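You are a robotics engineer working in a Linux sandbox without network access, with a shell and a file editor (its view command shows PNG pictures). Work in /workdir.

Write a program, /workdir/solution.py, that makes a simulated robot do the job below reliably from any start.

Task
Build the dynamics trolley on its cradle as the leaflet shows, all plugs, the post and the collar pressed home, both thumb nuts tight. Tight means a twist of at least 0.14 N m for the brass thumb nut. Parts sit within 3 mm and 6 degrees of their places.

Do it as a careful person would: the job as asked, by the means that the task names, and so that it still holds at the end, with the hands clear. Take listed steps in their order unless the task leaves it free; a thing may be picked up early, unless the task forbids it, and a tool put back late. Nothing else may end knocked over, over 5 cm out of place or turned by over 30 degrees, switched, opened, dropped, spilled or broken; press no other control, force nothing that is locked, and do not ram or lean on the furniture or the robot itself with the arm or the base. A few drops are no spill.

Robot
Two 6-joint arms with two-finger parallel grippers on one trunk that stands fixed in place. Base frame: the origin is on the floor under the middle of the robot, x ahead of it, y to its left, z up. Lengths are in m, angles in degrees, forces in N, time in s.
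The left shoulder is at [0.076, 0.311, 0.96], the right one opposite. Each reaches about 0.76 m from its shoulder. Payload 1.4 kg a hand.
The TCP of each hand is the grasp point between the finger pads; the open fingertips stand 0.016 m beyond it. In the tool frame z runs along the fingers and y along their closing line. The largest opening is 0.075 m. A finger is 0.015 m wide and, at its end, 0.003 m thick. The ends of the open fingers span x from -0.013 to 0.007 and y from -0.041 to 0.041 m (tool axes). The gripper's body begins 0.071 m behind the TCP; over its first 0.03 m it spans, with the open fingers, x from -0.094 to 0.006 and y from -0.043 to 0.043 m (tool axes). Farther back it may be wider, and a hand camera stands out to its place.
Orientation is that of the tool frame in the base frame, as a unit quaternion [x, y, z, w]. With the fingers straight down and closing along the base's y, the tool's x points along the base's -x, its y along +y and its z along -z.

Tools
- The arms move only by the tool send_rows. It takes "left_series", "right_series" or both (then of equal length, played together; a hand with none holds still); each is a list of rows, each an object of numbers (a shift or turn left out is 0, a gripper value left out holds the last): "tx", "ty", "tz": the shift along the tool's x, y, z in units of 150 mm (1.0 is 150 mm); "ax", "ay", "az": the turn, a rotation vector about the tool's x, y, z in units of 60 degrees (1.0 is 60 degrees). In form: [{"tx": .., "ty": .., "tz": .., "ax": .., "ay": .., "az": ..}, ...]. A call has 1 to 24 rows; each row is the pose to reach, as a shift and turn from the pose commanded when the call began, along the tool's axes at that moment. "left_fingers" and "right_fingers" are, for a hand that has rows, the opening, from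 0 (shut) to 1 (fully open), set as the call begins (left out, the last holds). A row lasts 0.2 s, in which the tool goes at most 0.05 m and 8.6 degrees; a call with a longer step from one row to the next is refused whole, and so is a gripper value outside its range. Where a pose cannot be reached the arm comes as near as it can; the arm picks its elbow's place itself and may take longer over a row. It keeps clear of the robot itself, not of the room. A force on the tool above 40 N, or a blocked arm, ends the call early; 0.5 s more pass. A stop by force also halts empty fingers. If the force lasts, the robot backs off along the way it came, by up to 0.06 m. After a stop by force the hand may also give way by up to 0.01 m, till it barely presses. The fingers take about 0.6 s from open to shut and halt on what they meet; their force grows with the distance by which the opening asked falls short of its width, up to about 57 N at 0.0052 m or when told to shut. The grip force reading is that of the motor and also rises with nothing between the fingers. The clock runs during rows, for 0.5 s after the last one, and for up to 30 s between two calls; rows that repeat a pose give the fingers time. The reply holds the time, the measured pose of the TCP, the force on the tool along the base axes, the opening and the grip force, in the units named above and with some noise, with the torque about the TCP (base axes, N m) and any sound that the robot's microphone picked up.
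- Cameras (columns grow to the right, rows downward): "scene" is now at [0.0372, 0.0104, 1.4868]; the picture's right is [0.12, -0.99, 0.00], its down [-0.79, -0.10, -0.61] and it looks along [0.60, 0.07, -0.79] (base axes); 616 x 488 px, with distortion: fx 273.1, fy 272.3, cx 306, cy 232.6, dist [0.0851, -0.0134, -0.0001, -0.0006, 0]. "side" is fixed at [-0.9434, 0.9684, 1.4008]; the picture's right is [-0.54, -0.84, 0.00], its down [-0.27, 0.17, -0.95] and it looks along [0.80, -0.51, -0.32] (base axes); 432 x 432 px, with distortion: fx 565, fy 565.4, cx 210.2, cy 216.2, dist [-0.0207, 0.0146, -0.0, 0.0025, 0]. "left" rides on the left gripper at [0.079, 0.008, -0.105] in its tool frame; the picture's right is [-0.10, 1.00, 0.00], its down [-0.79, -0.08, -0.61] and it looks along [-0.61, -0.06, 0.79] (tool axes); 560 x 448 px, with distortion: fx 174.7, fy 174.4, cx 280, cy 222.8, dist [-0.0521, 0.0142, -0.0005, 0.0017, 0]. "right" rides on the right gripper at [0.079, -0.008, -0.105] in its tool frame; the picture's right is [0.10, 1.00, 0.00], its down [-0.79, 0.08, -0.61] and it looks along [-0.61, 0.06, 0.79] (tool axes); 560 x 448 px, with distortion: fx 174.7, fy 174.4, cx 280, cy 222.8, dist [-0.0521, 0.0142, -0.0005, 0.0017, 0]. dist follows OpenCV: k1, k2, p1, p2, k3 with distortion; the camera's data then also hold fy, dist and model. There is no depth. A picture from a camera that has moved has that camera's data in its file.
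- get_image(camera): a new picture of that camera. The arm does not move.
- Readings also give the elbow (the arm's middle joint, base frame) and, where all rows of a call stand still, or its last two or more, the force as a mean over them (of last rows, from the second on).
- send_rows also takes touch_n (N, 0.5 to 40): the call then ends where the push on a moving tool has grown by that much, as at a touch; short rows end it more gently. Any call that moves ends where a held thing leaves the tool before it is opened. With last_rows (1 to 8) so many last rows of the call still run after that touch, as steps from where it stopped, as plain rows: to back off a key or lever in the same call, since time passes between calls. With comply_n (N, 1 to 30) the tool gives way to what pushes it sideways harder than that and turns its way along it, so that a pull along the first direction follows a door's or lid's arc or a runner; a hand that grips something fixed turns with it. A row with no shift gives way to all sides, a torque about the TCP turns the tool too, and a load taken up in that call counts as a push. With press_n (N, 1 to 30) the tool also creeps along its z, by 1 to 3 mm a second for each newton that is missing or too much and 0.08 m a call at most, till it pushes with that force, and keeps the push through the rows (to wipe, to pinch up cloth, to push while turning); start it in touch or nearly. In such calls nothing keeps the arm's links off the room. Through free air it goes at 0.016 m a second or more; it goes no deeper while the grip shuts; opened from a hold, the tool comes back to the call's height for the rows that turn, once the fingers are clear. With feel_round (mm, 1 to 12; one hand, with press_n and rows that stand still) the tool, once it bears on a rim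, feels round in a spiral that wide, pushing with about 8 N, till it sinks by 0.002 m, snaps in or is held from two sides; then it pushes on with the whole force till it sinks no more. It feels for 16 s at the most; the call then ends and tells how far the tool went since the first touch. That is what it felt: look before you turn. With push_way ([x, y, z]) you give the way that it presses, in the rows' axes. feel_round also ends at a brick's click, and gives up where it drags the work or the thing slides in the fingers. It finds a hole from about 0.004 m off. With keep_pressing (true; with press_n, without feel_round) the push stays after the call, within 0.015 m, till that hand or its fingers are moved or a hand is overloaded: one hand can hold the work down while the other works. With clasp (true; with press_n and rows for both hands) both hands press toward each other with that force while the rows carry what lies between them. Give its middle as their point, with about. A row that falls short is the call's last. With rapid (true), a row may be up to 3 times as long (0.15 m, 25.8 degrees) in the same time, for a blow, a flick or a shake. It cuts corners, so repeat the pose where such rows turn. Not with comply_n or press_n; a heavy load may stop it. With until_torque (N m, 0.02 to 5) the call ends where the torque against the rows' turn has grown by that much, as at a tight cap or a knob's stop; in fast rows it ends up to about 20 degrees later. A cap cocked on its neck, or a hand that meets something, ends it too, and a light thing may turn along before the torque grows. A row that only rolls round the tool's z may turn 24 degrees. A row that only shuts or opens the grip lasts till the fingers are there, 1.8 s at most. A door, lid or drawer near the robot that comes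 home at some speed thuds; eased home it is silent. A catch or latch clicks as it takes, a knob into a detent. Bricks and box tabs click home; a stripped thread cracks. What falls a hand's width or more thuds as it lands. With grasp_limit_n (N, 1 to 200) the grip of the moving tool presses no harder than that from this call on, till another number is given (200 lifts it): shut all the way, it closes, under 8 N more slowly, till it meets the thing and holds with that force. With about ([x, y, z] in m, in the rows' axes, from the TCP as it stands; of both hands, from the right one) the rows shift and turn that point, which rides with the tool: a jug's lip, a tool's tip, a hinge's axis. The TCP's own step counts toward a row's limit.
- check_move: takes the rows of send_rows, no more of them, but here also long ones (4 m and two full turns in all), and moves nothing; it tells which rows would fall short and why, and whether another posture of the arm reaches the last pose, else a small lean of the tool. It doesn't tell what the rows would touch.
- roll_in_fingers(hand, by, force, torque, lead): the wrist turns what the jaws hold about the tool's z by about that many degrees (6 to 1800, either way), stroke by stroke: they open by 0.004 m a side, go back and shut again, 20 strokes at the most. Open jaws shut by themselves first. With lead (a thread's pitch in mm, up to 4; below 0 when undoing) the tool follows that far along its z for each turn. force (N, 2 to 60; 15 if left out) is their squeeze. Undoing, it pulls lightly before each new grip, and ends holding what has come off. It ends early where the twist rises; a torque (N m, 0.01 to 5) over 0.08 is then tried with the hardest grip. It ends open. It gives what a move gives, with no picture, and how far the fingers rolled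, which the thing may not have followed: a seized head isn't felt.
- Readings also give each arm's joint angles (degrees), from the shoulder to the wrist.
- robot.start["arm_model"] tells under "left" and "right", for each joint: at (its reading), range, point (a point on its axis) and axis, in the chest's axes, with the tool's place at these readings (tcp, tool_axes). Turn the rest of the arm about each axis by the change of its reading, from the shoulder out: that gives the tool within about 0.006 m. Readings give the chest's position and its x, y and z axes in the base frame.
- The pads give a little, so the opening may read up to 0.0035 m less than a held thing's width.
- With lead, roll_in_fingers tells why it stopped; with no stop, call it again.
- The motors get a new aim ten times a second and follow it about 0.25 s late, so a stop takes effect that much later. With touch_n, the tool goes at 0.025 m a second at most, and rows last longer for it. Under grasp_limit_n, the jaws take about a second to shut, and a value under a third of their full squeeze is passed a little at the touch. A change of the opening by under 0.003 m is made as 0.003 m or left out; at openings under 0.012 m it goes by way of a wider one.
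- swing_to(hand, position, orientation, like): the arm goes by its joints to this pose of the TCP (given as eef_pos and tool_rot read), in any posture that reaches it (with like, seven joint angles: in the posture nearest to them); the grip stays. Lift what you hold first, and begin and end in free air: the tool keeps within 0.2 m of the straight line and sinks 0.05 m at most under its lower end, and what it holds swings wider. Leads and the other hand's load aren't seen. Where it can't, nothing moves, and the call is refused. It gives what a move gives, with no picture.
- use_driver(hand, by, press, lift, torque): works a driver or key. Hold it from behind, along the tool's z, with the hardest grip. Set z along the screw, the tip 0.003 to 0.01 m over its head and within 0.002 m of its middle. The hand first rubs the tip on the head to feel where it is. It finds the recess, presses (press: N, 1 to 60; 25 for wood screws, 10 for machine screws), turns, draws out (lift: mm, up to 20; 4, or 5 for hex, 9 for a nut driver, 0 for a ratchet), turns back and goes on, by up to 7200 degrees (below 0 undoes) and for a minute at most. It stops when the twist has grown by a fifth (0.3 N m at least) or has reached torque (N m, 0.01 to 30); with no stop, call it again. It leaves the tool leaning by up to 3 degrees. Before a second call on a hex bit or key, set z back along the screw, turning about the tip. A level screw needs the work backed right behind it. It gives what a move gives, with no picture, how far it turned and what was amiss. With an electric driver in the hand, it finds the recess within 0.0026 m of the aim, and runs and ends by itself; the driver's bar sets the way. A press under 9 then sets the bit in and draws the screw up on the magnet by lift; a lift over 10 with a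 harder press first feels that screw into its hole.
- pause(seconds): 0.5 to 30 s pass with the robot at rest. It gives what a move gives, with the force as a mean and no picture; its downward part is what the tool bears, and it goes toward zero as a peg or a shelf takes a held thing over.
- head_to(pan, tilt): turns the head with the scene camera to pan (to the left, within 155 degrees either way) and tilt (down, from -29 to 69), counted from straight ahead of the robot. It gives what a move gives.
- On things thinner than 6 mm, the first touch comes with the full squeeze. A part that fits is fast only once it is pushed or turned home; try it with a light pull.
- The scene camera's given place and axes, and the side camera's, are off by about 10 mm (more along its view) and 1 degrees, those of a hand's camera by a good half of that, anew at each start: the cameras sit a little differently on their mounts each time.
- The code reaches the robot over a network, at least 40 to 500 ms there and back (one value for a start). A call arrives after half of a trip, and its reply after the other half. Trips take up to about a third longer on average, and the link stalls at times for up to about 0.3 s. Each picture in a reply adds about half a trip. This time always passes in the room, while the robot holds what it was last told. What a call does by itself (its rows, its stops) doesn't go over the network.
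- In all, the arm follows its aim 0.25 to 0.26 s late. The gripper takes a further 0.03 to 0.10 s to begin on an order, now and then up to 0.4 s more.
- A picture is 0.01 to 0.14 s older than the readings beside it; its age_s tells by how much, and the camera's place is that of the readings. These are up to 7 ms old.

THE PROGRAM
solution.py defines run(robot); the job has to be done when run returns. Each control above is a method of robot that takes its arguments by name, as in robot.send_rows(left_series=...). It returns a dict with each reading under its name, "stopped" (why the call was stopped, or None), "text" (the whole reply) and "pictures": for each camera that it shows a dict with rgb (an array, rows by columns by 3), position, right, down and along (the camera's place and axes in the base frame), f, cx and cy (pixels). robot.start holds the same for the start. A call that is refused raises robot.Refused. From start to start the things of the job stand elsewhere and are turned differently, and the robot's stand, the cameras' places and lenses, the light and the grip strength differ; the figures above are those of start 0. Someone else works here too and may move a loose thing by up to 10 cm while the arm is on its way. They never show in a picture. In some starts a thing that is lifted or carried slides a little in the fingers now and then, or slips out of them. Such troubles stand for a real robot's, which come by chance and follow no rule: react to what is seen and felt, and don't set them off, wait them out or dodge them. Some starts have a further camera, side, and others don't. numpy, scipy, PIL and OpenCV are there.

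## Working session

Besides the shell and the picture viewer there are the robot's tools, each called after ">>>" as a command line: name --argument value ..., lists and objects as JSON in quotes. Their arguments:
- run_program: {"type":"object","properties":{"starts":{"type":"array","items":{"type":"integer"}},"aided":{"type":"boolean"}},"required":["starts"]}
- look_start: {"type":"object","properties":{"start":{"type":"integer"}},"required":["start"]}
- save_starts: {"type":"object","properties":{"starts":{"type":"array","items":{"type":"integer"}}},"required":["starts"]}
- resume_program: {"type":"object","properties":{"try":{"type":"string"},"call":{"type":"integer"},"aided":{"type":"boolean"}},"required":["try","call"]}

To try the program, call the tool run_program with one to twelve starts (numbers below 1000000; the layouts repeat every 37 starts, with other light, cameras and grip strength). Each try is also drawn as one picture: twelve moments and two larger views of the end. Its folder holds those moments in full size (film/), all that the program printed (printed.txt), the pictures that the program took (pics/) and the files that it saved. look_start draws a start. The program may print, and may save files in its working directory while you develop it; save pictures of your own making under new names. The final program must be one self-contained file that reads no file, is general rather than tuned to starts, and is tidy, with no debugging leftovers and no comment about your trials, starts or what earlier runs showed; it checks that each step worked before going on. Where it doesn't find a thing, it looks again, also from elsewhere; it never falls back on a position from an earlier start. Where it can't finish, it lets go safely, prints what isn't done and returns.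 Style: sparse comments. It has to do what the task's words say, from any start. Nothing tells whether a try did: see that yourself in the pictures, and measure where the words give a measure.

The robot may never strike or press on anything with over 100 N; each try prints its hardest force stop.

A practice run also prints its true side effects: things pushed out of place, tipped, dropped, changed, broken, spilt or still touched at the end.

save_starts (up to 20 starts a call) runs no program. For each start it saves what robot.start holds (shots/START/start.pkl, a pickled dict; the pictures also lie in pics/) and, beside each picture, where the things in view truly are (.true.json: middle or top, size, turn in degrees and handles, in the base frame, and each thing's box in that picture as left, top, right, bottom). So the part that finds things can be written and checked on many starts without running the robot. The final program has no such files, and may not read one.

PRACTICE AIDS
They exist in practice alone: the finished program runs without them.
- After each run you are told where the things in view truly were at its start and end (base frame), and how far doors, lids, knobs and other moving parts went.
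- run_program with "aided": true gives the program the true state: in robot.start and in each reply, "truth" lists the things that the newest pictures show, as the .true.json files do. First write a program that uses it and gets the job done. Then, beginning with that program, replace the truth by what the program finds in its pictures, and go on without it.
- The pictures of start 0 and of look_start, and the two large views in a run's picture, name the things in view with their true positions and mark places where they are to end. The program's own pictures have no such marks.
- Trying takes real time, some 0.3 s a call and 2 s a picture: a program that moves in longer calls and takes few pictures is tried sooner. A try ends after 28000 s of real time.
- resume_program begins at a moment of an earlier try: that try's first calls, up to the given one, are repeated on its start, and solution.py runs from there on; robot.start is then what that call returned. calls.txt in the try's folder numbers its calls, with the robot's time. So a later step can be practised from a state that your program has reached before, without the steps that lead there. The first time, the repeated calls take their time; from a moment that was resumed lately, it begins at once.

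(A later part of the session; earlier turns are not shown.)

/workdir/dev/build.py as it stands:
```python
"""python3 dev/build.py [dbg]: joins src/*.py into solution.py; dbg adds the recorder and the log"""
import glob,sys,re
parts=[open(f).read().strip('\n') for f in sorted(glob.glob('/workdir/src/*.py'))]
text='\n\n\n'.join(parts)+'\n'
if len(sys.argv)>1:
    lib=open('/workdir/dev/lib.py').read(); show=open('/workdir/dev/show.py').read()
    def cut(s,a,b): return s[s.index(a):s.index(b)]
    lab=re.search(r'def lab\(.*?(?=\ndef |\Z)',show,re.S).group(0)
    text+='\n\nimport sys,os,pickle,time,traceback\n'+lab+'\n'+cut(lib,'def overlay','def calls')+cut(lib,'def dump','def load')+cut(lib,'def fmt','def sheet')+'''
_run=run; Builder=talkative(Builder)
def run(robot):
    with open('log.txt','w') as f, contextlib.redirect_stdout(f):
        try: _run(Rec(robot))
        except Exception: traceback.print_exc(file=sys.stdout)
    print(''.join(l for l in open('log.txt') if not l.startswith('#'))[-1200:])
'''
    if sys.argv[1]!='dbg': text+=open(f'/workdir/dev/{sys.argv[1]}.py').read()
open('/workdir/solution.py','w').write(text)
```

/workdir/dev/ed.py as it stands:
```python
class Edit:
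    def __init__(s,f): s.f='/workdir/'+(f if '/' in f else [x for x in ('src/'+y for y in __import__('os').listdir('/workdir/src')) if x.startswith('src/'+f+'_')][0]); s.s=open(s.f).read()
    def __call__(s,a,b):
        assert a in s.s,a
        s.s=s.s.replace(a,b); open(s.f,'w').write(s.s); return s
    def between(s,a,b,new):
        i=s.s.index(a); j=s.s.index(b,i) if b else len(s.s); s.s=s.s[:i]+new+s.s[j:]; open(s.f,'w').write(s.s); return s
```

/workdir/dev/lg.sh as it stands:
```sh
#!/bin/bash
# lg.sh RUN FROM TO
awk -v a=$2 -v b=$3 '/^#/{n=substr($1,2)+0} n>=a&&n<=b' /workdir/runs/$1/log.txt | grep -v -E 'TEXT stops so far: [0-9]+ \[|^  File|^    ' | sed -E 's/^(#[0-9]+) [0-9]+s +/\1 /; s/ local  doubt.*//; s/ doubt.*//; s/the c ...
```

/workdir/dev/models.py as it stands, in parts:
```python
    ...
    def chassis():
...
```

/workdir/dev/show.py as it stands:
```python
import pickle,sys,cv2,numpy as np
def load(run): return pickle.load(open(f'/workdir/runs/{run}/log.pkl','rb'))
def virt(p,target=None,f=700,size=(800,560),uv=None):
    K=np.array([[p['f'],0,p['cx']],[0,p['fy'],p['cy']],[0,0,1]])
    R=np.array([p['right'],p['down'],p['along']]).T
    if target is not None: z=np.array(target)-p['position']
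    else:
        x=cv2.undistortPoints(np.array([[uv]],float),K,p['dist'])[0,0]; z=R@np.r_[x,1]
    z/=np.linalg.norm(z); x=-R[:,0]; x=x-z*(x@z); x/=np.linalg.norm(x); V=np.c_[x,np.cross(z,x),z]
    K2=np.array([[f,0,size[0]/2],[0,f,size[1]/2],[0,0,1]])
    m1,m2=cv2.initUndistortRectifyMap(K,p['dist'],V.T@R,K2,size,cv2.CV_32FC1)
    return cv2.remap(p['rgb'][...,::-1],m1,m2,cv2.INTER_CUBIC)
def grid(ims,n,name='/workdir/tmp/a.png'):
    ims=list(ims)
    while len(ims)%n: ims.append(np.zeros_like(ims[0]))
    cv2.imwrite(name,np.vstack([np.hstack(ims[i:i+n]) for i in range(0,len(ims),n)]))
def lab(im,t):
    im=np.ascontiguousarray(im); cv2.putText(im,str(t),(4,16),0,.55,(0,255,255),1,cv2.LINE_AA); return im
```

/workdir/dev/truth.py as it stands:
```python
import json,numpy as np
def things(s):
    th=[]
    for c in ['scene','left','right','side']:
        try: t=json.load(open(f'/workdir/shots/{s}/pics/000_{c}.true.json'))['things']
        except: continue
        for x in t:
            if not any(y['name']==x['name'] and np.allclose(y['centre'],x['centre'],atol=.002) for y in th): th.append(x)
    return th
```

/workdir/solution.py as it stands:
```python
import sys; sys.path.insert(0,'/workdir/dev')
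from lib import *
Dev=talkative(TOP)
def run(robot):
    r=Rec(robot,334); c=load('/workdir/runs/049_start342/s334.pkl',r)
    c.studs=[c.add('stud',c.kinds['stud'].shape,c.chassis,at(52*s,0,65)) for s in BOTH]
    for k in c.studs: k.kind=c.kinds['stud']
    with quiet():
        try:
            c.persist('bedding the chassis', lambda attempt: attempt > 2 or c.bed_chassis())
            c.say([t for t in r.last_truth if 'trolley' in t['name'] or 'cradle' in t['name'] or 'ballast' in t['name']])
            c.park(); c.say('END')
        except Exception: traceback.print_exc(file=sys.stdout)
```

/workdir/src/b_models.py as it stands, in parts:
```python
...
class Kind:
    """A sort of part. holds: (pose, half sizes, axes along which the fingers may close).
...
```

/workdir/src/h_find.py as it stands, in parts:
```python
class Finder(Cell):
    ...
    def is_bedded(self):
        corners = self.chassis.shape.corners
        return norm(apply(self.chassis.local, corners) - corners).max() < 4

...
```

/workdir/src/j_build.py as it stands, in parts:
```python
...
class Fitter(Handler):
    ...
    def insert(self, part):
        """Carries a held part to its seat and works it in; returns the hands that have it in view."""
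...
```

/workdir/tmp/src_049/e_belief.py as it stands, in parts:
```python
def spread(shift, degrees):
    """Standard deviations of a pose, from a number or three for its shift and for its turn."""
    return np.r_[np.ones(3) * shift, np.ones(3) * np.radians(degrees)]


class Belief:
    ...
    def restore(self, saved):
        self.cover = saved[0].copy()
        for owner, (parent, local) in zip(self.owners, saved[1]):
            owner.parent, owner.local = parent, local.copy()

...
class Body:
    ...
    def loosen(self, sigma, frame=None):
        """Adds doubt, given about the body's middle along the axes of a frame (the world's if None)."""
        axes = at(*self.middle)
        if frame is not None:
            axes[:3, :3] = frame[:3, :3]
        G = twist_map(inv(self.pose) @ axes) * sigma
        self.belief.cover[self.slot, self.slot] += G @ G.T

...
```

```bash
cd /workdir && sed -n 260,705p src/j_build.py
```

```text
        self.advance(part, grip, -taker.pose[:3, 2], near)
        self.study([giver, taker], part, *self.on_table(), *self.hands)
        self.close_on(part, grip, -taker.pose[:3, 2])
        part.loosen(spread(0.3, 1))
        self.look(giver, part)
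        self.look(taker, part)
        part.attach(taker)
        self.back_off(giver, part)
        part.loosen(spread(0.3, 1))
        self.study([taker, giver], part)

    def set_down(self, part):
        """Lays a held part on a free spot of the table."""
        hand, kind = self.holder(part), part.kind
        near = self.table.shape.low[0, 0] + 70
        spots = np.array([(near + x, y, TABLE) for x in range(0, 150, 20) for y in range(-240, 241, 30)], float)
        free = self.gaps(np.eye(4), spots[:, None] + 12 * EZ, 150, [self.table]) - kind.shape.radius
        spots = spots[np.argsort(-np.minimum(free, 40) - 0.03 * hand.side * spots[:, 1])[:8]]
        rests = [rest @ same for rest in resting_poses(kind) for same in kind.same]
        hanging = turn(EY, 180) @ part.local
        rests.append(at(*-apply(hanging, kind.shape.centre) * (1, 1, 0)) @ hanging)
        points, options = np.vstack([self.load_points(hand), hand_points(hand.name, hand.opening + PLAY)]), []
        for rest in rests:
            tool = rest @ inv(part.local)
            tool = at(z=0.5 - apply(tool, points)[:, 2].min()) @ tool
            drop = apply(tool @ part.local, kind.shape.corners)[:, 2].min()
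            tools = np.array([at(*spot) @ turn(EZ, yaw) @ tool for spot in spots for yaw in range(0, 360, 20)])
            room = np.minimum(hand.room(tools), hand.room(at(z=40) @ tools))
            shaky = kind.round and (abs(rest[2, 2]) < 0.5) != (part.name == 'post')
            costs = 0.3 * drop + tool[2, 2] + 3 * (rest is rests[-1]) + 4 * shaky - 0.03 * np.minimum(room, 25)
            options += [(cost, T) for cost, T in zip(costs[room > 6], tools[room > 6])]
        for _, tool in sorted(options, key=lambda option: option[0])[:300]:
            if self.gaps(tool, points, 12, [self.table]) >= 12:
                self.travel(hand, at(z=35) @ tool)
                self.slide(hand, tool, 5, free=False)
                part.attach(self.table)
                return self.let_go(hand)
        raise Trouble(f'there is no room to lay the {part.name} down')


class Fitter(Handler):
    """Sets held parts into their seats."""

    # In N: down, aside and outward.
    PUSHES = ((11, 0, 0), (15, 0, 0), (15, 3, 0), (15, -3, 0), (19, 0, 0), (19, 4, 0), (19, -4, 0), (19, 0, 4), (19, 0, -4),
              (22, 0, 0), (22, 4, 0), (22, -4, 0), (25, 0, 0), (28, 0, 0))

    def watch(self, hand, part, tool, around):
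        """Takes the free hand's camera to where it sees a part, held with that tool pose, from another side; returns that hand."""
        other, point = self.other(hand), apply(tool @ part.local, part.shape.centre)
        self.send(other, [other.aim], 13)
        tools, sights, lengths = self.viewpoints(other, point, 130, 0.03)
        own = unit(point - (tool @ hand.mount)[:3, 3])
        merits = norm(np.cross(sights, own)) * norm(sights[:, :2]) ** 0.5 / lengths
        if part.kind.thin:
            merits *= (sights @ tool[:3, 1]) ** 2
        points = apply(tools, np.vstack([hand_points(other.name, other.opening, False), (-44, 0, -150), (-44, 0, -200)]))
        merits *= (other.side * (points[..., 1] - point[1])).min(1) > -45
        for q in (hand.q, hand.joints(tool)):
            merits *= hand.shape.distance(apply(inv(hand.pose_at(q)), points), 25).min(1) >= 25
            merits *= norm(points[:, :, None] - hand.spheres(q)[8:]).min((1, 2)) > 70
        bodies, found = self.bodies(), []
        wanted = [bodies.index(b) for b in around + [part]]
        for k in np.argsort(-merits)[:min(np.count_nonzero(merits), 300)]:
            q = other.joints(tools[k])
            if (all(norm(sights[k] - sights[j]) > 0.15 for _, j in found)
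                    and all(self.arms_gap(other, q, p, 22) >= 22 for p in (hand.q, hand.joints(tool)))
                    and self.clearance(other, [q], 20)[0] >= 20):
                scene = [(b.shape, tools[k] if b is other else b.pose) for b in bodies]
                outline = Outline(other.picture, tools[k] @ other.camera.local, scene, wanted)
                mine = outline.body == wanted[-1]
                near = ~mine & (norm(outline.points - point) < 60)
                found.append((merits[k] * np.sqrt(mine.sum() * near.sum()) * lengths[k] ** 0.5, k))
                if len(found) == 10:
                    break
        for _, k in sorted(found, reverse=True):
            path = self.route(other, other.joints(tools[k]), 0)
            if path:
                self.follow(other, path)
                return [other]
        return []

    def examine(self, part):
        """Shows a held part to the other hand's camera in free air, since it may have slid or swung between the pads."""
        hand = self.holder(part)
        spot = at(max(self.cradle.pose[0, 3] - 150, 330), 40 * hand.side, 950)
        tools = np.array([spot @ turn(EY, 180 - pitch) for pitch in range(0, 61, 15)])
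        tool = tools[hand.room(tools).argmax()]
        self.travel(hand, tool)
        eyes = [hand] + self.watch(hand, part, tool, [hand])
        for eye in eyes:
            self.look(eye, *self.on_table(), self.other(eye))
        before, fits = self.belief.save(), []
        for swing in range(-75, 76, 15) if part.kind.thin else (-10, 0, 10):
            self.belief.restore(before)
            guess = at(z=10) @ turn(EY, swing) @ at(z=-10) @ part.local, spread((3, 0.1, 3), (0.2, 7, 0.2))
            fits.append((self.locate(part, eyes, [guess], hand.pose) - 0.001 * abs(swing), self.belief.save()))
        self.belief.restore(max(fits, key=lambda fit: fit[0])[1])
        self.study(eyes, part)

    def offset(self, part):
        """The part's shift off its seat along the world's axes, and its angle to it."""
        seats = part.carrier.pose @ part.place @ part.kind.same
        seat = seats[np.argmax((seats[:, :3, :3] * part.pose[:3, :3]).sum((1, 2)))]
        turned = rotvec(seat[:3, :3].T @ part.pose[:3, :3])
        return part.pose[:3, 3] - seat[:3, 3], np.degrees(norm(turned[:2] if part.kind.round else turned))

    def height(self, part):
        return self.offset(part)[0][2]

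    def lengthwise(self, part):
        return abs(self.offset(part)[0] @ part.carrier.pose[:3, 0])

    def is_started(self, part):
        shift, degrees = self.offset(part)
        return norm(shift[:2]) < 5 and degrees < 20 and shift[2] < part.travel - 2.3

    def is_home(self, part):
        shift, degrees = self.offset(part)
        if part.kind.thin and self.lengthwise(part) > 2.3:
            return False
        return norm(shift[:2]) < 4 and degrees < 6 and shift[2] < (1.5 if part.kind.pressed else 2.6 if part.kind.falls > 2 else 1.9)

    def release(self, part):
        hand = self.holder(part)
        part.attach(part.carrier)
        self.let_go(hand)

    def insert(self, part):
        """Carries a held part to its seat and works it in; returns the hands that have it in view."""
        hand, grip = self.holder(part), self.grip_on(part)
        stand = Stand(self, hand, part, part.carrier.pose @ part.place, grip.pose[None], np.array([grip.width]), part.travel + 10, 1, True)
        cost, tool = stand.best(0)
        if cost == np.inf:
            raise Trouble(f'the {part.name} cannot be set in with this grip')
        part.place = inv(part.carrier.pose) @ tool @ part.local
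        self.travel(hand, at(z=part.travel + (27 if part.name == 'post' else 17)) @ tool)
        eyes = [hand] + self.watch(hand, part, tool, self.family(part.carrier))
        self.study(eyes, part, *self.family(self.cradle))
        self.sound(part)
        for _ in (self.tip_in if part.kind.corner.any() else self.peck)(part, eyes):
            if self.has_entered(part):
                if part.kind.pressed:
                    return self.press_home(part)
                if self.lower_home(part):
                    if part.kind.thin:
                        self.centre(part, eyes)
                    return eyes
            self.lift_off(part)
        raise Trouble(f'the {part.name} does not go in')

    def feelers(self, part, way=(0, 0)):
        """Joint moves that take a held part 1 mm up, to the side and along, each of which can be made while it rests on something."""
        J, joints = self.holder(part).jacobian((part.carrier.pose @ part.place)[:3, 3]), np.eye(6)
        up = joints[1] / J[2, 1]
        options = [(joints[j] - up * J[2, j]) * sign for j in (2, 3) for sign in BOTH]
        along = max((move for move in options if J[:2] @ move @ way >= 0),
                    key=lambda move: norm(J[:2] @ move) / (abs(move[1]) * (1 if move[1] * up[1] < 0 else 4) + 0.1))
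        moves = np.array([up, joints[0] / norm(J[:2, 0]), along / norm(J[:2] @ along)])
        return moves, moves[1:] @ J[:2].T

    def sink(self, part, height):
        """Brings a held part to a height with the shoulder alone, which does not go astray at a touch."""
        hand = self.holder(part)
        way, up = height - self.height(part), self.feelers(part)[0][0]
        self.follow(hand, [hand.q + d * up for d in np.linspace(0, way, max(int(abs(way) / 5), 2) + 1)[1:]], free=False)

    def sound(self, part):
        """Sets the post on the rim of its hole, since a picture hardly tells how far it has slid along its length."""
        if part.name != 'post':
            return
        hand, (moves, ways) = self.holder(part), self.feelers(part)
        touching = at(*8 * ways[0], part.travel) @ part.carrier.pose @ part.place @ inv(part.local)
        self.slide(hand, hand.pose_at(hand.nearest(touching) + max(self.height(part) - part.travel, 7) * moves[0]), 5, free=False)
        self.sink(part, part.travel - 4.5)
        self.push(hand, -4 * EZ, part.pose[:3, 3])
        part.local = part.local @ at(z=part.travel - self.seen_offset(part)[2])
        self.lift_off(part)

    def lift_off(self, part):
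        hand = self.holder(part)
        if self.height(part) < part.travel - 7:
            self.slide(hand, at(z=part.travel - self.height(part)) @ hand.pose, 4, free=False)
        self.sink(part, part.travel + 7 + 4 * part.kind.corner.any())
        part.loosen(spread((0.2, 0.05, 0.2), (0.1, 0.5, 0.1)), hand.pose)

    def hovering(self, part, askew):
        """The tool's pose from which the shoulder alone lowers a part to its seat, or askew to it."""
        hand, up = self.holder(part), self.feelers(part)[0][0]
        touching = at(z=part.travel) @ part.carrier.pose @ part.place @ askew @ inv(part.local)
        return hand.pose_at(hand.nearest(touching) + (6 + 2 * part.kind.corner.any()) * up)

    def line_up(self, part, eyes, trust, askew=np.eye(4)):
        before = part.local
        self.slide(self.holder(part), self.hovering(part, askew), 5, free=False)
        self.study(eyes, part, *self.family(self.cradle), trust=trust)
        if not trust or abs((inv(before) @ part.local)[2, 3]) > 0.7:
            self.sound(part)

    def lower(self, part, askew=np.eye(4)):
        hand, tool = self.holder(part), self.hovering(part, askew)
        if norm((tool - hand.pose)[:3, 3]) > 4:
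            self.slide(hand, tool, 5, free=False)
        self.settle(hand, tool, (tool @ part.local)[:3, 3], spread((0.55, 0.55, 1.8), 1.0), 6)
        self.sink(part, part.travel - 4.5)
        if self.height(part) > part.travel + 7:
            part.local = inv(hand.pose) @ at(z=part.travel - self.height(part)) @ part.pose
            part.slid, part.forced = True, part.kind.pressed
            raise Trouble(f'the {part.name} touches too soon')

    def peck(self, part, eyes):
        """Lowers a part at one place after another, the likeliest first, sweeps it sideways there and yields."""
        hand = self.holder(part)
        outward = unit((part.pose[:3, 3] - hand.chain.points[0]) * (1, 1, 0))
        axes = np.array([outward, np.cross(EZ, outward)])
        places = np.stack(np.mgrid[-9:9.1:0.25, -9:9.1:0.25], -1)
        # The part may have slid along the pads unseen.
        closing = axes @ unit(hand.pose[:3, 1] * (1, 1, 0))
        part.tries += 1
        odds = fresh = bell(norm(places) / min(0.7 + 0.8 * part.tries, 3.5)) + 0.06 * bell(places @ closing / 1.3) * bell(norm(places) / 4.5)

        def swept(place):
            radial, sideways = np.moveaxis(places - place, -1, 0)
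            return 0.8 * bell(radial / part.kind.play) * bell((sideways / 3) ** 3)

        seen = part.local
        for k in range(12):
            if k % 4 == 0:
                self.line_up(part, eyes, k == 0)
                odds, seen = fresh if norm((part.local - seen)[:3, 3]) > 2 else odds, part.local
            best = places.reshape(-1, 2)[cv2.filter2D(odds, -1, swept(0), borderType=cv2.BORDER_CONSTANT).argmax()]
            part.local = at(*-best @ axes @ hand.pose[:3, :3]) @ seen
            self.lower(part)
            odds = odds * (1 - swept(best + (outward @ self.offset(part)[0], 0)))
            self.sweep(part)
            yield
            part.local = seen

    def has_dropped(self, part):
        return self.height(part) < part.travel - (5 if part.kind.pressed else 3.5)

    def sweep(self, part, span=5.5):
        """Bears lightly on a part and draws it to both sides with the first joint alone, till it drops or is held."""
        hand, (moves, ways) = self.holder(part), self.feelers(part)
        bearing = self.push_aim(hand, -0.8 * EZ, part.pose[:3, 3])

        def draw_to(lead):
            aim = bearing + (lead - start) * moves[1]
            self.send(hand, [(hand.aim + aim) / 2, aim])
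            return ways[0] @ self.offset(part)[0][:2]

        start = place = ways[0] @ self.offset(part)[0][:2]
        last = 0
        for way in BOTH:
            lead = place + 2.5 * way
            while span - way * place > 0.4 and abs(lead - place) < 14 and not self.has_dropped(part):
                lead += way * np.clip(span - way * place, 1.2, 2.5)
                place, last = draw_to(lead), way
        if last:
            draw_to(place - 6 * last)

    def square_up(self, block):
        """Takes in that a block lies flat against the pads."""
        side = block.local[:3, np.abs(block.local[1, :3]).argmax()]
        tilt = np.cross(side * np.sign(side[1]), EY)
        A = twist_map(block.local) @ self.belief.between(block, block.parent)
        self.belief.learn(A[3::2], tilt[::2], np.radians([0.15, 0.15]))

    def tip_in(self, part, eyes):
        """Lowers a block with one corner low, draws it along till the walls stop that corner and yields, time after time."""
        seat, along = part.carrier.pose @ part.place, self.feelers(part)[1][1]
        ahead = np.copysign(1, along @ seat[:2, :2])
        for k, yaw in enumerate((0, 1.2, -1.2, 0, 2.4, -2.4, 3.6, -3.6)):
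            askew = at(*-2.2 * ahead) @ turn(EZ, yaw) @ part.kind.rocked(*ahead)
            self.line_up(part, eyes, k < 2, askew)
            self.square_up(part)
            self.lower(part, askew)
            self.zigzag(part, along, 6.5 + k // 3)
            yield

    def zigzag(self, part, along, span, strokes=8):
        hand, (moves, ways) = self.holder(part), self.feelers(part, along)
        start, drag, lag = ways[1] @ self.offset(part)[0][:2], 3.0, 0.0
        for k in range(1, strokes + 1):
            if self.height(part) < part.travel - 4.5:
                break
            way = (-1) ** k
            goal = np.array([2.8 * way, start + span * k / strokes])
            gap = goal - ways @ self.offset(part)[0][:2]
            change = np.array([-5, gap[0] + way * drag, max(gap[1] + lag, 0)]) @ moves
            self.send(hand, [hand.q + hand.bias + change + np.sign(change) * hand.friction(hand.q)] * 2)
            gap = goal - ways @ self.offset(part)[0][:2]
            drag, lag = np.clip(drag + 0.6 * way * gap[0], 0, 12), np.clip(lag + 0.6 * gap[1], -2, 8)

    def seen_offset(self, part):
        """The shift of a held part off its seat, from a picture, since a load bends the arm beyond its readings."""
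        hand, saved = self.holder(part), self.belief.save()
        hand.loosen()
        self.look(hand, *self.family(self.cradle))
        shift = self.offset(part)[0]
        self.belief.restore(saved)
        return shift

    def gauge(self, part):
        """The height of a held part over its seat; it is infinite if the part is beside the seat."""
        shift = self.seen_offset(part)
        aside = shift @ part.carrier.pose[:3, part.kind.thin:2]
        return shift[2] if norm(aside) < 4 + 2 * part.kind.corner.any() else np.inf

    def has_entered(self, part):
        if part.kind.pressed or self.height(part) > part.travel - 4.5:
            self.push(self.holder(part), -(6 if part.kind.pressed else 2.5) * EZ, part.pose[:3, 3])
        return self.height(part) < part.travel - 2 and self.gauge(part) < part.travel - 2.3

    def slide_home(self, part):
        self.slide(self.holder(part), at(z=-1) @ part.carrier.pose @ part.place @ inv(part.local), 4, free=False)

    def lower_home(self, part):
        """Takes a loose part that has entered down to its seat; returns whether it got there."""
        hand = self.holder(part)
        for again in (False, True):
            self.slide_home(part)
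            if again:
                self.sweep(part)
            self.push(hand, -3 * EZ, part.pose[:3, 3])
            if self.gauge(part) < part.kind.falls + 0.5:
                self.relax(hand)
                return True
        return False

    def centre(self, card, eyes):
        """Shifts the card along its slot till it stands in the middle."""
        hand = self.holder(card)
        for _ in range(5):
            self.study(eyes, card, *self.family(self.cradle))
            if self.lengthwise(card) < 1.2:
                break
            tool = at(z=3) @ card.carrier.pose @ card.place @ inv(card.local)
            self.slide(hand, tool, 4, free=False)
            self.settle(hand, tool, (tool @ card.local)[:3, 3], spread((0.6, 0.6, 2), 2), 3)

    def press_home(self, part):
        hand = self.holder(part)
        other = self.other(hand)
        if self.height(part) > 7:
            self.slide_home(part)
        if np.abs(other.q - other.home).max() > 0.1:
            self.travel(other, other.home, shoo=False)
        self.press(hand, part, part.pose[:3, 3], self.PUSHES[:4])
        # Under a harder push a block would swing in the fingers, and so would a part that its seat does not guide.
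        if part.kind.round and not part.snapped and self.gauge(part) < part.travel - 4:
            self.press(hand, part, part.pose[:3, 3], self.PUSHES[4:])
        if not part.snapped:
            part.loosen(spread((0.7, 0.2, 1.5), (0.3, 2, 0.3)), hand.pose)
            self.study([hand], part, *self.family(self.cradle))
            if not self.is_started(part):
                self.draw_out(part)
                raise Trouble(f'the {part.name} has come out of its seat')
        return [hand]

    def press(self, hand, part, point, pushes):
        """Pushes down on a part, ever harder, till it snaps home. Rocking frees it if it is wedged."""
        outward = unit((point - hand.chain.points[0]) * (1, 1, 0))

        def is_borne(force):
            # The arm counts as blocked when its aim lies too deep; a push that leans outward needs less depth.
            aim = self.push_aim(hand, force, point)
            depth = unstep(inv(hand.chain.pose(hand.q)) @ hand.chain.pose(aim))
            return norm(depth[:3]) < 215 and np.degrees(norm(depth[3:])) < 35 and hand.chain.room(aim, 19) > 1

        part.forced, straightest = True, min(np.radians(27), hand.q[2] - np.radians(5))
        with contextlib.suppress(Trouble):
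            for size, aside, out in pushes:
                forces = [(out + size * slant) * outward + aside * np.cross(EZ, outward) - size * EZ for slant in (0, 0.12, 0.25, -0.15)]
                force = next(filter(is_borne, forces), None)
                if force is None or part.snapped and size > 11 or norm(hand.force) > 35 or hand.q[2] < straightest:
                    break
                self.push(hand, force, point)
        for size in (1.5, 0):
            self.push(hand, -size * EZ, point)

    def poke(self, part, choice):
        """Presses a part that stands in its seat home with the fingertips."""
        top = (part.carrier.pose @ part.place)[:3, 3] + part.kind.shape.high[:, 2].max() * EZ
        opening, options = part.kind.poke, []
        leans = np.array([turn(EZ, yaw) @ turn(EY, 180 - lean) for yaw in range(0, 360, 15) for lean in range(-60, 61, 10)])
        ends = apply(leans, TIPS)
        lowest = np.where(np.abs(ends[:, :1, 2] - ends[:, 1:, 2]) < 1, ends.mean(1), ends[np.arange(len(ends)), ends[..., 2].argmin(1)])
        leans[:, :3, 3] = top - lowest
        for hand in self.hands:
            room = np.minimum(hand.room(leans), hand.room(at(z=30) @ leans))
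            tools, room = leans[room > 0], room[room > 0]
            if len(tools):
                gaps = self.gaps(tools, hand_points(hand.name, opening), 5, [part])
                costs = 2 * tools[:, 2, 2] - 0.05 * np.minimum(room, 20) - 0.2 * gaps + 0.002 * norm(top - hand.chain.points[0])
                costs += 0.1 * np.abs(hand.joints(tools)[:, 5]) + 0.5 * choice * self.belief.random.random(len(costs))
                options += [(cost, hand, T) for cost, T in zip(costs[gaps > 1.5], tools[gaps > 1.5])]
        if not options:
            raise Trouble(f'no fingertip gets at the {part.name}')
        _, hand, tool = min(options, key=lambda option: option[0])
        self.travel(hand, at(z=self.height(part) + 30) @ tool, 25)
        self.look(hand, *self.family(self.cradle))
        top_now = apply(part.pose, part.kind.shape.high[:, 2].max() * EZ)
        if not part.kind.round:
            top_now[:2] += np.clip(top - top_now, -3, 3)[:2]
        tool, point = at(*top_now - top) @ tool, apply(inv(tool), top)
        up = np.eye(6)[1] / hand.jacobian(top_now)[2, 1]
        ready = hand.pose_at(hand.nearest(tool) + 6 * up)
        self.slide(hand, ready, 6, opening=opening)
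        self.settle(hand, ready, apply(ready, point), spread((0.8, 0.8, 2), 2.5), 4)
        self.follow(hand, [hand.q - 5 * up, hand.q - 10 * up], free=False)
        self.press(hand, part, apply(hand.pose, point), self.PUSHES)
        self.slide(hand, at(z=35) @ hand.pose, 8, free=False)
        self.relax(hand, 25)
        return hand

    def review(self, part, eyes):
        """Looks how a part has come to rest at its seat; returns how well it shows."""
        self.chassis.loosen(spread((0.3, 0.3, 0.05), (0.05, 0.05, 0.2)))
        for eye in eyes:
            self.look(eye, *self.surroundings(part))
        guesses = [(part.local, spread((0.7, 0.7, 1.5), 2)), (part.place, spread(0.5, 1)), (part.local, spread(4, 8))]
        return self.locate(part, eyes, guesses[:3 if part.kind.shows > 0 else 2])

    def confirm(self, part, eyes, by_sight):
        """Sees that a part which has been let go is home, and presses it again if it has not snapped.

        With by_sight, a push fit counts as home without a snap if it looks so."""
        stuck, part.stuck = part.stuck, False
        score = 1 if part.snapped or not eyes else self.review(part, eyes)
        for choice in range(3):
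            if stuck and not self.is_started(part):
                part.put(part.carrier, at(z=part.travel / 2) @ part.place, spread(1, 1))
            if part.kind.pressed and not part.snapped and self.is_started(part):
                hand = self.poke(part, choice)
                score = 1 if part.snapped else self.review(part, [hand])
        if part.kind.pressed:
            home = part.snapped or by_sight and self.is_home(part) and score > part.kind.shows
        elif part.kind.thin:
            home = self.is_home(part) and score > 0.3
        else:
            home = self.is_home(part) or score < 0.3
        if not home:
            raise Trouble(f'the {part.name} is not home')
        part.put(part.carrier, part.place, spread(0.4, 0.5))
        part.seated = True
```

```bash
cd /workdir && python3 - <<'E'
import sys; sys.path.insert(0,'dev')
from ed import Edit
Edit('b')("""        'stud': Kind([rod(2, (0, 0), (0, 17), 2.5, STEEL, drawn=False)], [(at(z=9), (0, 3, 8), 'y')], 24, shows=-1),""",
"""        'stud': Kind([rod(2, (0, 0), (0, 17), 2.5, STEEL, drawn=False)], [(at(z=9), (0, 3, 8), 'y')], 24, shows=-1,
                     spared=[rod(2, (0, 0), (-26, 3), 8.5, None)]),""")
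Edit('h')("""spread((2, 3, 1.5), (2.5, 0.6, 1.5)) if n else spread(0.2, 0.1))""","""spread((2, 3, 1.5), (2.5, 0.6, 1.5)) if n else np.zeros(6))""")
E
cat dev/lib.py | sed -n 1,200p
```

```text
import sys,os,pickle,time,glob,traceback,json
sys.path.insert(0,'/workdir/dev')
for _f in sorted(glob.glob(os.environ.get('SRC','/workdir/src')+'/*.py')): exec(compile(open(_f).read(),_f,'exec'))
np.set_printoptions(precision=2,suppress=True,linewidth=170)
from show import grid,lab
from truth import things
def overlay(pic,cam,bodies,wanted,scale=3,box=None,flip=True):
    im=cv2.resize(np.clip(pic.rgb[...,::-1],0,255).astype(np.uint8),None,fx=scale,fy=scale,interpolation=cv2.INTER_CUBIC)
    o=Outline(pic,cam,[(b.shape,b.pose) for b in bodies],[bodies.index(b) for b in wanted],3)
    if len(o.uv):
        for (u,v),m in zip((o.uv+.5)*scale-.5,o.match()): cv2.circle(im,(int(u*16),int(v*16)),13,(0,255,0) if m>.3 else (255,0,255),-1,cv2.LINE_AA,4)
    if box: im=im[box[1]*scale:box[3]*scale,box[0]*scale:box[2]*scale]
    return cv2.rotate(im,cv2.ROTATE_180) if flip else im
class Rec:
    """Records all calls."""
    def __init__(s,robot,n=0): pickle.dump(robot.start,open("start.pkl","wb")); s.robot=robot; s.start=robot.start; s.Refused=robot.Refused; s.log=[]; s.n=n; s.t=0; s.truth=s.last_truth=None
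    def __getattr__(s,name):
        if name.startswith('__'): raise AttributeError(name)
        def f(**k):
            r=getattr(s.robot,name)(**k); s.n+=1; s.t=r.get('time_s',s.t)
            with open('calls.pkl','ab') as fh: pickle.dump((s.n,name,k,{a:b for a,b in r.items() if a!='pictures'}),fh)
            if r.get('pictures'):
                os.makedirs('raw',exist_ok=True); pickle.dump(r,open(f'raw/{s.n:04d}.pkl','wb'))
            if 'truth' in r: s.last_truth=r['truth']
            if 'truth' in r and name=='get_image': s.truth=r['truth']
            return r
        return f
    def save(s): pickle.dump(s.start,open('start.pkl','wb'))
def calls(d):
    out={}
    with open(d+'/calls.pkl','rb') as f, contextlib.suppress(EOFError):
        while 1: n,*r=pickle.load(f); out[n]=r
    return out
class Replay:
    Refused=RuntimeError
    def __init__(s,run): s.start,s.log=pickle.load(open(glob.glob(f'/workdir/runs/{run}/log.pkl')[0],'rb')); s.i=0; s.n=0; s.t=0; s.truth=s.last_truth=None
    def __getattr__(s,name):
        if name.startswith('__'): raise AttributeError(name)
        def f(**k):
            n,nm,kk,r=s.log[s.i]; assert nm==name,(n,nm,name); s.i+=1; s.n=n; s.t=r.get('time_s',s.t)
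            if 'truth' in r: s.last_truth=r['truth']
            if 'truth' in r and name=='get_image': s.truth=r['truth']
            return r
        return f
def dump(c,name):
    r=c.robot; c.robot=None
    try:
        class P(pickle.Pickler):
            def persistent_id(s,o):
                for k,v in c.kinds.items():
                    if o is v: return ('kind',k)
                    if o is v.shape: return ('shape',k)
                if o is c.kinds: return ('kinds',0)
                if isinstance(o,type) and globals().get(o.__name__) is o: return ('cls',o.__name__)
        for h in c.hands: h.picture._tones={}
        P(open(name,'wb')).dump(c)
    finally: c.robot=r
def load(name,robot=None):
    kinds=make_kinds()
    class U(pickle.Unpickler):
        def persistent_load(s,p): return globals()[p[1]] if p[0]=='cls' else kinds if p[0]=='kinds' else kinds[p[1]] if p[0]=='kind' else kinds[p[1]].shape
    c=U(open(name,'rb')).load(); c.robot=robot; return c
def fmt(v,n=1): return '['+' '.join(f'{x:.{n}f}' for x in np.ravel(v))+']'
def six(d): return fmt(d[:3])+fmt(np.degrees(d[3:]))
NAMES={'wheel set':'wheel set','ballast block':'ballast','trolley deck':'deck','brass mass':'brass mass','red mass':'red mass','timing card':'card','axle keeper':'keeper','brass thumb nut':'nut','mass post':'post','grip collar':'collar','card clip':'clip','red buffer':'buffer','tow hitch':'tow eye'}
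def talkative(base):
    class Dev(base):
        def say(s,*a): print(f'#{s.robot.n} {s.robot.t:.0f}s',*a,flush=True)
        def call(s,control,**k):
            r=super().call(control,**k)
            extra=[l for l in r['text'].split('\n') if l.strip() and not l.startswith(('time_s','left_','right_','chest','head')) and 'joints allow' not in l]
            extra=[l for l in extra if not l.startswith('stops so far')]
            if extra: s.say('   TEXT',' | '.join(extra)[:400],fmt(max((h.force for h in s.hands),key=norm)))
            return r
        def look(s,hand,*wanted):
            sc=super().look(hand,*wanted); s.compare()
            if wanted:
                p=s.current if s.current in wanted else None; first=wanted[0]
                if p or not (s.current and s.holder(s.current)): s.say(f'  look {hand.name[0]}',first.name,f'{sc.get(first,9):.2f}',*([p.name,f'{sc.get(p,9):.2f}'] if p else []))
                s.picture(hand,p or s.current or first,wanted)
            return sc
        def true(s,part,ref=None):
            ts=[t for t in s.robot.last_truth or [] if NAMES.get(t['name'])==part.name]
            if not ts: return 'T?'
            t=min(ts,key=lambda t:norm(np.array(t['centre'])*1000-part.middle))
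            return 'T'+fmt(np.array(t['centre'])*1000-(part.middle if ref is None else ref))+f"/{t['tilt']}"
        def state(s,part):
            o=s.offset(part); h=s.holder(part)
            return fmt(o[0])+f'{o[1]:.0f} '+s.true(part,apply(part.carrier.pose@part.place,part.shape.centre))+(' F'+fmt(h.force,0) if h else '')
        def locate(s,part,eyes,*a):
            before=part.local.copy(); t=time.time(); r=super().locate(part,eyes,*a)
            if getattr(s,'mute',0): s.say('    scan',f'{r:.2f}',s.true(part)); return r
            s.say('  locate',''.join(e.name[0] for e in eyes),f'{r:.2f}','moved',six(unstep(inv(before)@part.local)),s.true(part),f'{time.time()-t:.0f}s' if time.time()-t>4 else '')
            for e in eyes: s.picture(e,part,list(dict.fromkeys(s.family(s.cradle)+[part])),e.pn)
            return r
        def take_picture(s,hand):
            r=super().take_picture(hand)
            if hand: hand.pn=s.robot.n
            return r
        def sink(s,part,h):
            if h<part.travel: s.say('  ready',s.state(part))
            super().sink(part,h); s.say('  sunk',s.state(part))
        def has_entered(s,part):
            r=super().has_entered(part); s.say('ENTER',part.name,r,s.state(part),'lean',round(np.degrees(np.arccos(np.clip(-s.holder(part).pose[2,2],-1,1))))); return r
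        def sweep(s,part,*a):
            n=s.robot.n; super().sweep(part,*a)
            if s.robot.n>n: s.say('  swept',s.robot.n-n,s.state(part))
        def zigzag(s,part,*a):
            n=s.robot.n; super().zigzag(part,*a); s.say('  zigzag',s.robot.n-n,s.state(part))
        def gauge(s,part):
            r=super().gauge(part); s.say('  gauge',f'{r:.1f}',s.state(part)); return r
        def lower_home(s,part):
            r=super().lower_home(part); s.say('HOME',part.name,r,s.state(part)); return r
        def push(s,hand,force,point):
            super().push(hand,force,point)
            if getattr(s,'dragging',0): s.say('  drag',fmt(force),fmt(hand.pose[:3,3]),fmt(hand.force,0))
            elif norm(force)>8: s.say('  press',fmt(force,0),s.state(s.current),fmt(hand.force,0))
        def press_home(s,part):
            r=super().press_home(part); s.say('HOME',part.name,part.snapped,s.state(part)); return r
        def review(s,part,eyes):
            r=super().review(part,eyes); s.say('REVIEW',part.name,f'{r:.2f}',s.state(part)); return r
        def poke(s,part,*a):
            s.say('POKE',part.name); return super().poke(part,*a)
        def follow(s,hand,path,*a,**k):
            try: super().follow(hand,path,*a,**k)
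            except Trouble: s.say('FOLLOW',fmt(np.degrees(path[-1])),fmt(np.degrees(hand.q-path[-1]))); raise
        def persist(s,what,action):
            def act(attempt):
                try: return action(attempt)
                except Exception as e:
                    s.say('TROUBLE',type(e).__name__,e,'<'.join(f.name+str(f.lineno) for f in traceback.extract_tb(e.__traceback__)[::-1] if 'lib.py' not in f.filename)); raise
            return super().persist(what,act)
        def mount(s,name,*a):
            super().mount(name,*a); s.say('DONE',len(STEPS)-len(s.todo),name,f'cpu {time.process_time():.0f}')
            try: dump(s,f's{s.robot.n}.pkl')
            except Exception as e: s.say('no dump',repr(e))
        def draw_out(s,part):
            if part.forced: s.say('DRAW OUT',part.name)
            super().draw_out(part)
        def compare(s):
            told=s.__dict__.setdefault('_told',{})
            for t in s.robot.truth or []:
                ps=[p for p in s.parts if p.name==NAMES.get(t['name'])]
                if ps and all(p.found for p in ps) and s.robot.n>14:
                    d=min((np.array(t['centre'])*1000-apply(p.pose,p.shape.centre) for p in ps),key=norm)
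                    if norm(d)>9 and norm(told.get(t['name'],0)-d)>6: s.say('  TRUTH',t['name'],fmt(d,0),t['centre'],t['yaw'],t['tilt']); told[t['name']]=d
        def settle(s,hand,*a,**k):
            n=s.robot.n; r=super().settle(hand,*a,**k)
            if r>1: s.say(f'  settle {r:.2f} in',s.robot.n-n)
            return r
        def picture(s,hand,p,wanted,n=None):
            n=n or s.robot.n
            os.makedirs('ov',exist_ok=True)
            uv=hand.picture.project(apply(inv(hand.camera.pose),apply(p.pose,p.shape.centre)))
            u,v=np.clip(uv,(90,70),hand.picture.size-(90,70)).astype(int)
            try: cv2.imwrite(f'ov/{n:04d}.jpg',lab(overlay(hand.picture,hand.camera.pose,s.bodies(),list(wanted),3,(u-90,v-70,u+90,v+70)),f'{n} {hand.name[0]} {p.name}'))
            except Exception as e: print(e)
        def twists(s,*a):
            out=[]
            try:
                for t in super().twists(*a): out.append(t); yield t
            finally: s.say('  twists',fmt(out,2),a[1].turned,f'{a[0].opening:.1f}')
        def strokes(s,*a):
            h,g=super().strokes(*a); s.say('STROKES',h.name,len(g),round(np.degrees(np.arccos(np.clip(-g[0,2,2],-1,1))))); return h,g
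        def close_on(s,part,grip,*a):
            try: super().close_on(part,grip,*a)
            finally: s.say('  closed',f'{grip.hand.opening:.1f}/{grip.width:.1f}',six(unstep(inv(part.pose@grip.pose)@grip.hand.pose)))
        def plan(s,part,*a):
            t=time.time(); r=super().plan(part,*a); s.focus=part
            lean=lambda T:round(np.degrees(np.arccos(np.clip(-T[2,2],-1,1))))
            s.say('PLAN',part.name,f'{r[0]:.1f}',[(g.hand.name[0],round(float(g.width)),lean(part.pose@g.pose)) for g in r[1] or []],f'{time.time()-t:.0f}s'); return r
        def rel(s,a,b):
            ts={NAMES.get(t['name']):t for t in s.robot.last_truth or []}
            if a not in ts or b not in ts: return 'R?'
            return 'R'+fmt((np.array(ts[a]['centre'])-ts[b]['centre'])*1000)+f" tilt {ts[a]['tilt']} yaw {ts[a]['yaw']}/{ts[b]['yaw']}"
        def shift_board(s,way,whim):
            b=s.knob.parent; before=b.pose; s.say('SHIFT',fmt(way,0))
            super().shift_board(way,whim); s.say('SHIFTED',six(unstep(inv(before)@b.pose)),'off',six(unstep(inv(s.cradle.pose@b.place)@b.pose)))
        def examine(s,card):
            before=card.local.copy(); s.mute=True
            try: super().examine(card)
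            finally: s.mute=False
            s.say('EXAMINE moved',six(unstep(inv(before)@card.local)),s.true(card),'tilt',round(np.degrees(np.arccos(card.pose[2,2]))),f'{s.showing(card,s.hands):.2f}')
            for e in s.hands: s.picture(e,card,[card]+s.hands,e.pn)
        def centre(s,card,eyes):
            s.say('CENTRE',s.state(card),s.rel('card','clip')); super().centre(card,eyes); s.say('CENTRED',s.state(card),s.rel('card','clip'))
        def confirm(s,part,*a):
            try: super().confirm(part,*a)
            finally:
                if part.name=='card': s.say('CARD',s.state(part),s.rel('card','clip'))
        def mind_pins(s,part,views):
            before=part.local.copy(); super().mind_pins(part,views); s.say('  pins',part.name,'flipped' if angle(before,part.local)>90 else 'kept')
        def looks_bedded(s,hand):
            r=super().looks_bedded(hand); s.say('BEDDED',r,six(unstep(s.chassis.local)),f'{s.showing(s.chassis,[hand]):.2f}'); s.picture(hand,s.chassis,s.family(s.cradle)); return r
        def shift_chassis(s,*a):
            s.say('SHIFT CHASSIS'); s.dragging=True
            try: return super().shift_chassis(*a)
            finally: s.dragging=False
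        def square_up(s,part):
            before=part.pose; super().square_up(part); s.say('  square',six(unstep(inv(before)@part.pose)))
```

>>> resume_program --try "049_start342" --call 334 --aided true

```text
start 342: the program ran to its end; ended at 634 s after 66 calls; force stops 0; side effects: none; picture: runs/056_start342/film.png
truly, at the start (base frame, m): wheel set middle [0.448, 0.379, 0.785], turned -91.0 degrees; wheel set middle [0.446, 0.301, 0.785], turned -91.0 degrees; ballast block middle [0.557, 0.36, 0.772], turned -91.0 degrees; trolley deck middle [0.621, 0.299, 0.779], turned -91.0 degrees; brass mass middle [0.504, -0.232, 0.776], turned -173.0 degrees; brass mass middle [0.514, -0.312, 0.776], turned -173.0 degrees; red mass middle [0.525, -0.391, 0.777], turned -173.0 degrees; timing card middle [0.648, -0.294, 0.789], turned -83.0 degrees; axle keeper middle [0.414, 0.221, 0.764], turned -91.0 degrees; brass thumb nut middle [0.429, -0.237, 0.769], turned -173.0 degrees; axle keeper middle [0.431, 0.163, 0.749], turned 175.0 degrees; brass thumb nut middle [0.437, -0.301, 0.769], turned -173.0 degrees; mass post middle [0.451, -0.405, 0.778], turned -173.0 degrees; grip collar middle [0.444, -0.356, 0.769], turned -173.0 degrees; card clip middle [0.573, -0.218, 0.773], turned -83.0 degrees; red buffer middle [0.593, -0.376, 0.766], turned -83.0 degrees
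truly, at the end (base frame, m): wheel set middle [0.587, -0.089, 0.786], turned -88.0 degrees; wheel set middle [0.581, 0.086, 0.786], turned -88.0 degrees; ballast block middle [0.584, -0.001, 0.789], turned -88.0 degrees; trolley deck middle [0.621, 0.299, 0.779], turned -91.0 degrees; brass mass middle [0.504, -0.232, 0.776], turned -173.0 degrees; brass mass middle [0.514, -0.312, 0.776], turned -173.0 degrees; red mass middle [0.525, -0.391, 0.777], turned -173.0 degrees; timing card middle [0.648, -0.294, 0.789], turned -83.0 degrees; axle keeper middle [0.587, -0.089, 0.792], turned -88.0 degrees; brass thumb nut middle [0.429, -0.237, 0.769], turned -173.0 degrees; axle keeper middle [0.581, 0.086, 0.792], turned -88.0 degrees; brass thumb nut middle [0.437, -0.301, 0.769], turned -173.0 degrees; mass post middle [0.451, -0.405, 0.778], turned -173.0 degrees; grip collar middle [0.444, -0.356, 0.769], turned -173.0 degrees; card clip middle [0.573, -0.218, 0.773], turned -83.0 degrees; red buffer middle [0.593, -0.376, 0.766], turned -83.0 degrees
#400 634s END
```

```bash
cd /workdir && ls runs | tail -3; bash dev/lg.sh $(ls runs|tail -1) 0 9999
```

```text
053_start342
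054_start342
056_start342
#335 BEDDED False [1.0 -6.5 6.3][-1.1 1.6 4.2] 0.57
#338 BEDDED False [0.2 -3.1 2.1][-1.1 2.4 3.6] 0.58
#338 SHIFT CHASSIS
#342 look l cradle 0.35 keeper 0.75
#345 look l cradle 0.34 keeper 0.71
#353 closed 4.6/6.0 [0.3 -0.4 0.8][0.2 -0.3 0]
#354 drag [1.6 1.2 -2.0] [580.2 57.9 827.1] [0 -3 4]
#355 drag [2.0 1.4 -2.0] [580.5 58.3 827.1] [0 -3 4]
#356 drag [2.5 1.7 -2.0] [581.8 60.5 827.2] [-4 -2 3]
#357 drag [2.9 2.0 -2.0] [585.1 66.8 827.1] [-4 -2 3]
#358 drag [0 0 -1.5] [583.5 64.6 827.1] [1 -1 4]
#359 drag [0 0 0] [583.7 63.5 828.1] [-1 1 1]
#363 BEDDED False [-11.7 -0.1 4.9][-0.4 1.0 0.6] 0.65
#363 SHIFT CHASSIS
#366 look r cradle 0.51 keeper 0.69
#369 look r cradle 0.50 keeper 0.68
#372 settle 1.12 in 3
#377 settle 1.56 in 4
#378 closed 4.6/6.0 [1.5 -0.7 -0.4][0 0.3 0]
#379 drag [-0.2 -2.0 -2.0] [582.3 -50.2 824.7] [0 3 4]
#380 drag [-0.2 -2.5 -2.0] [582.3 -50.6 824.4] [4 6 7]
#381 drag [-0.3 -3.0 -2.0] [582.4 -51.0 824.3] [-0 4 6]
#382 drag [-0.3 -3.5 -2.0] [582.5 -51.8 824.3] [-3 4 7]
#383 drag [-0.3 -4.0 -2.0] [582.6 -52.2 824.3] [2 5 6]
#384 drag [-0.4 -4.5 -2.0] [582.8 -58.8 823.7] [-2 4 6]
#385 drag [-0.4 -5.0 -2.0] [582.6 -59.9 822.4] [1 8 4]
#386 drag [-0.5 -5.5 -2.0] [582.5 -60.3 822.1] [-1 8 6]
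#387 drag [-0.5 -6.0 -2.0] [582.6 -60.4 822.0] [3 10 7]
#388 drag [-0.6 -6.5 -2.0] [582.4 -60.9 821.7] [-1 9 6]
#389 drag [-0.6 -7.0 -2.0] [582.6 -61.1 821.7] [3 11 7]
#390 drag [-0.7 -7.5 -2.0] [582.3 -61.8 821.4] [1 11 7]
#391 drag [-0.7 -8.0 -2.0] [582.0 -62.1 821.2] [2 11 7]
#392 drag [-0.7 -8.5 -2.0] [582.1 -62.7 821.1] [1 11 6]
#393 drag [0 0 -1.5] [582.3 -56.4 823.6] [0 2 4]
#394 drag [0 0 0] [582.6 -55.8 825.5] [-3 -1 1]
#398 BEDDED True [0 0 0][0 0 0] 0.56
#398 [{'name': 'ballast block', 'centre': [0.584, -0.001, 0.789], 'size': [0.06, 0.03, 0.02], 'yaw': -88.0, 'tilt': 0, 'foot_top_z': [0.779, 0.799]}, {'name': 'trolley de
#400 END
```

```bash
cd /workdir && python3 - <<'E'
import sys; sys.path.insert(0,'dev')
from ed import Edit
Edit('h')("""        self.belief.restore(max(fits, key=lambda fit: fit[0])[1])
        if was_bedded and self.is_bedded():
""","""        self.belief.restore(max(fits, key=lambda fit: fit[0])[1])
        self.chassis.loosen(spread((0.6, 0.6, 0.2), (0.1, 0.1, 0.5)))
        if was_bedded and self.is_bedded():
""")
E
rm -rf tmp/src_057; cp -r src tmp/src_057; python3 dev/build.py dbg && wc -l solution.py && python3 -c "import solution" && df -h /workdir | tail -1 && du -sh runs
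```

```text
3085 solution.py
/dev/vda        252G  9.9G   72G  13% /
7.8G	runs
```

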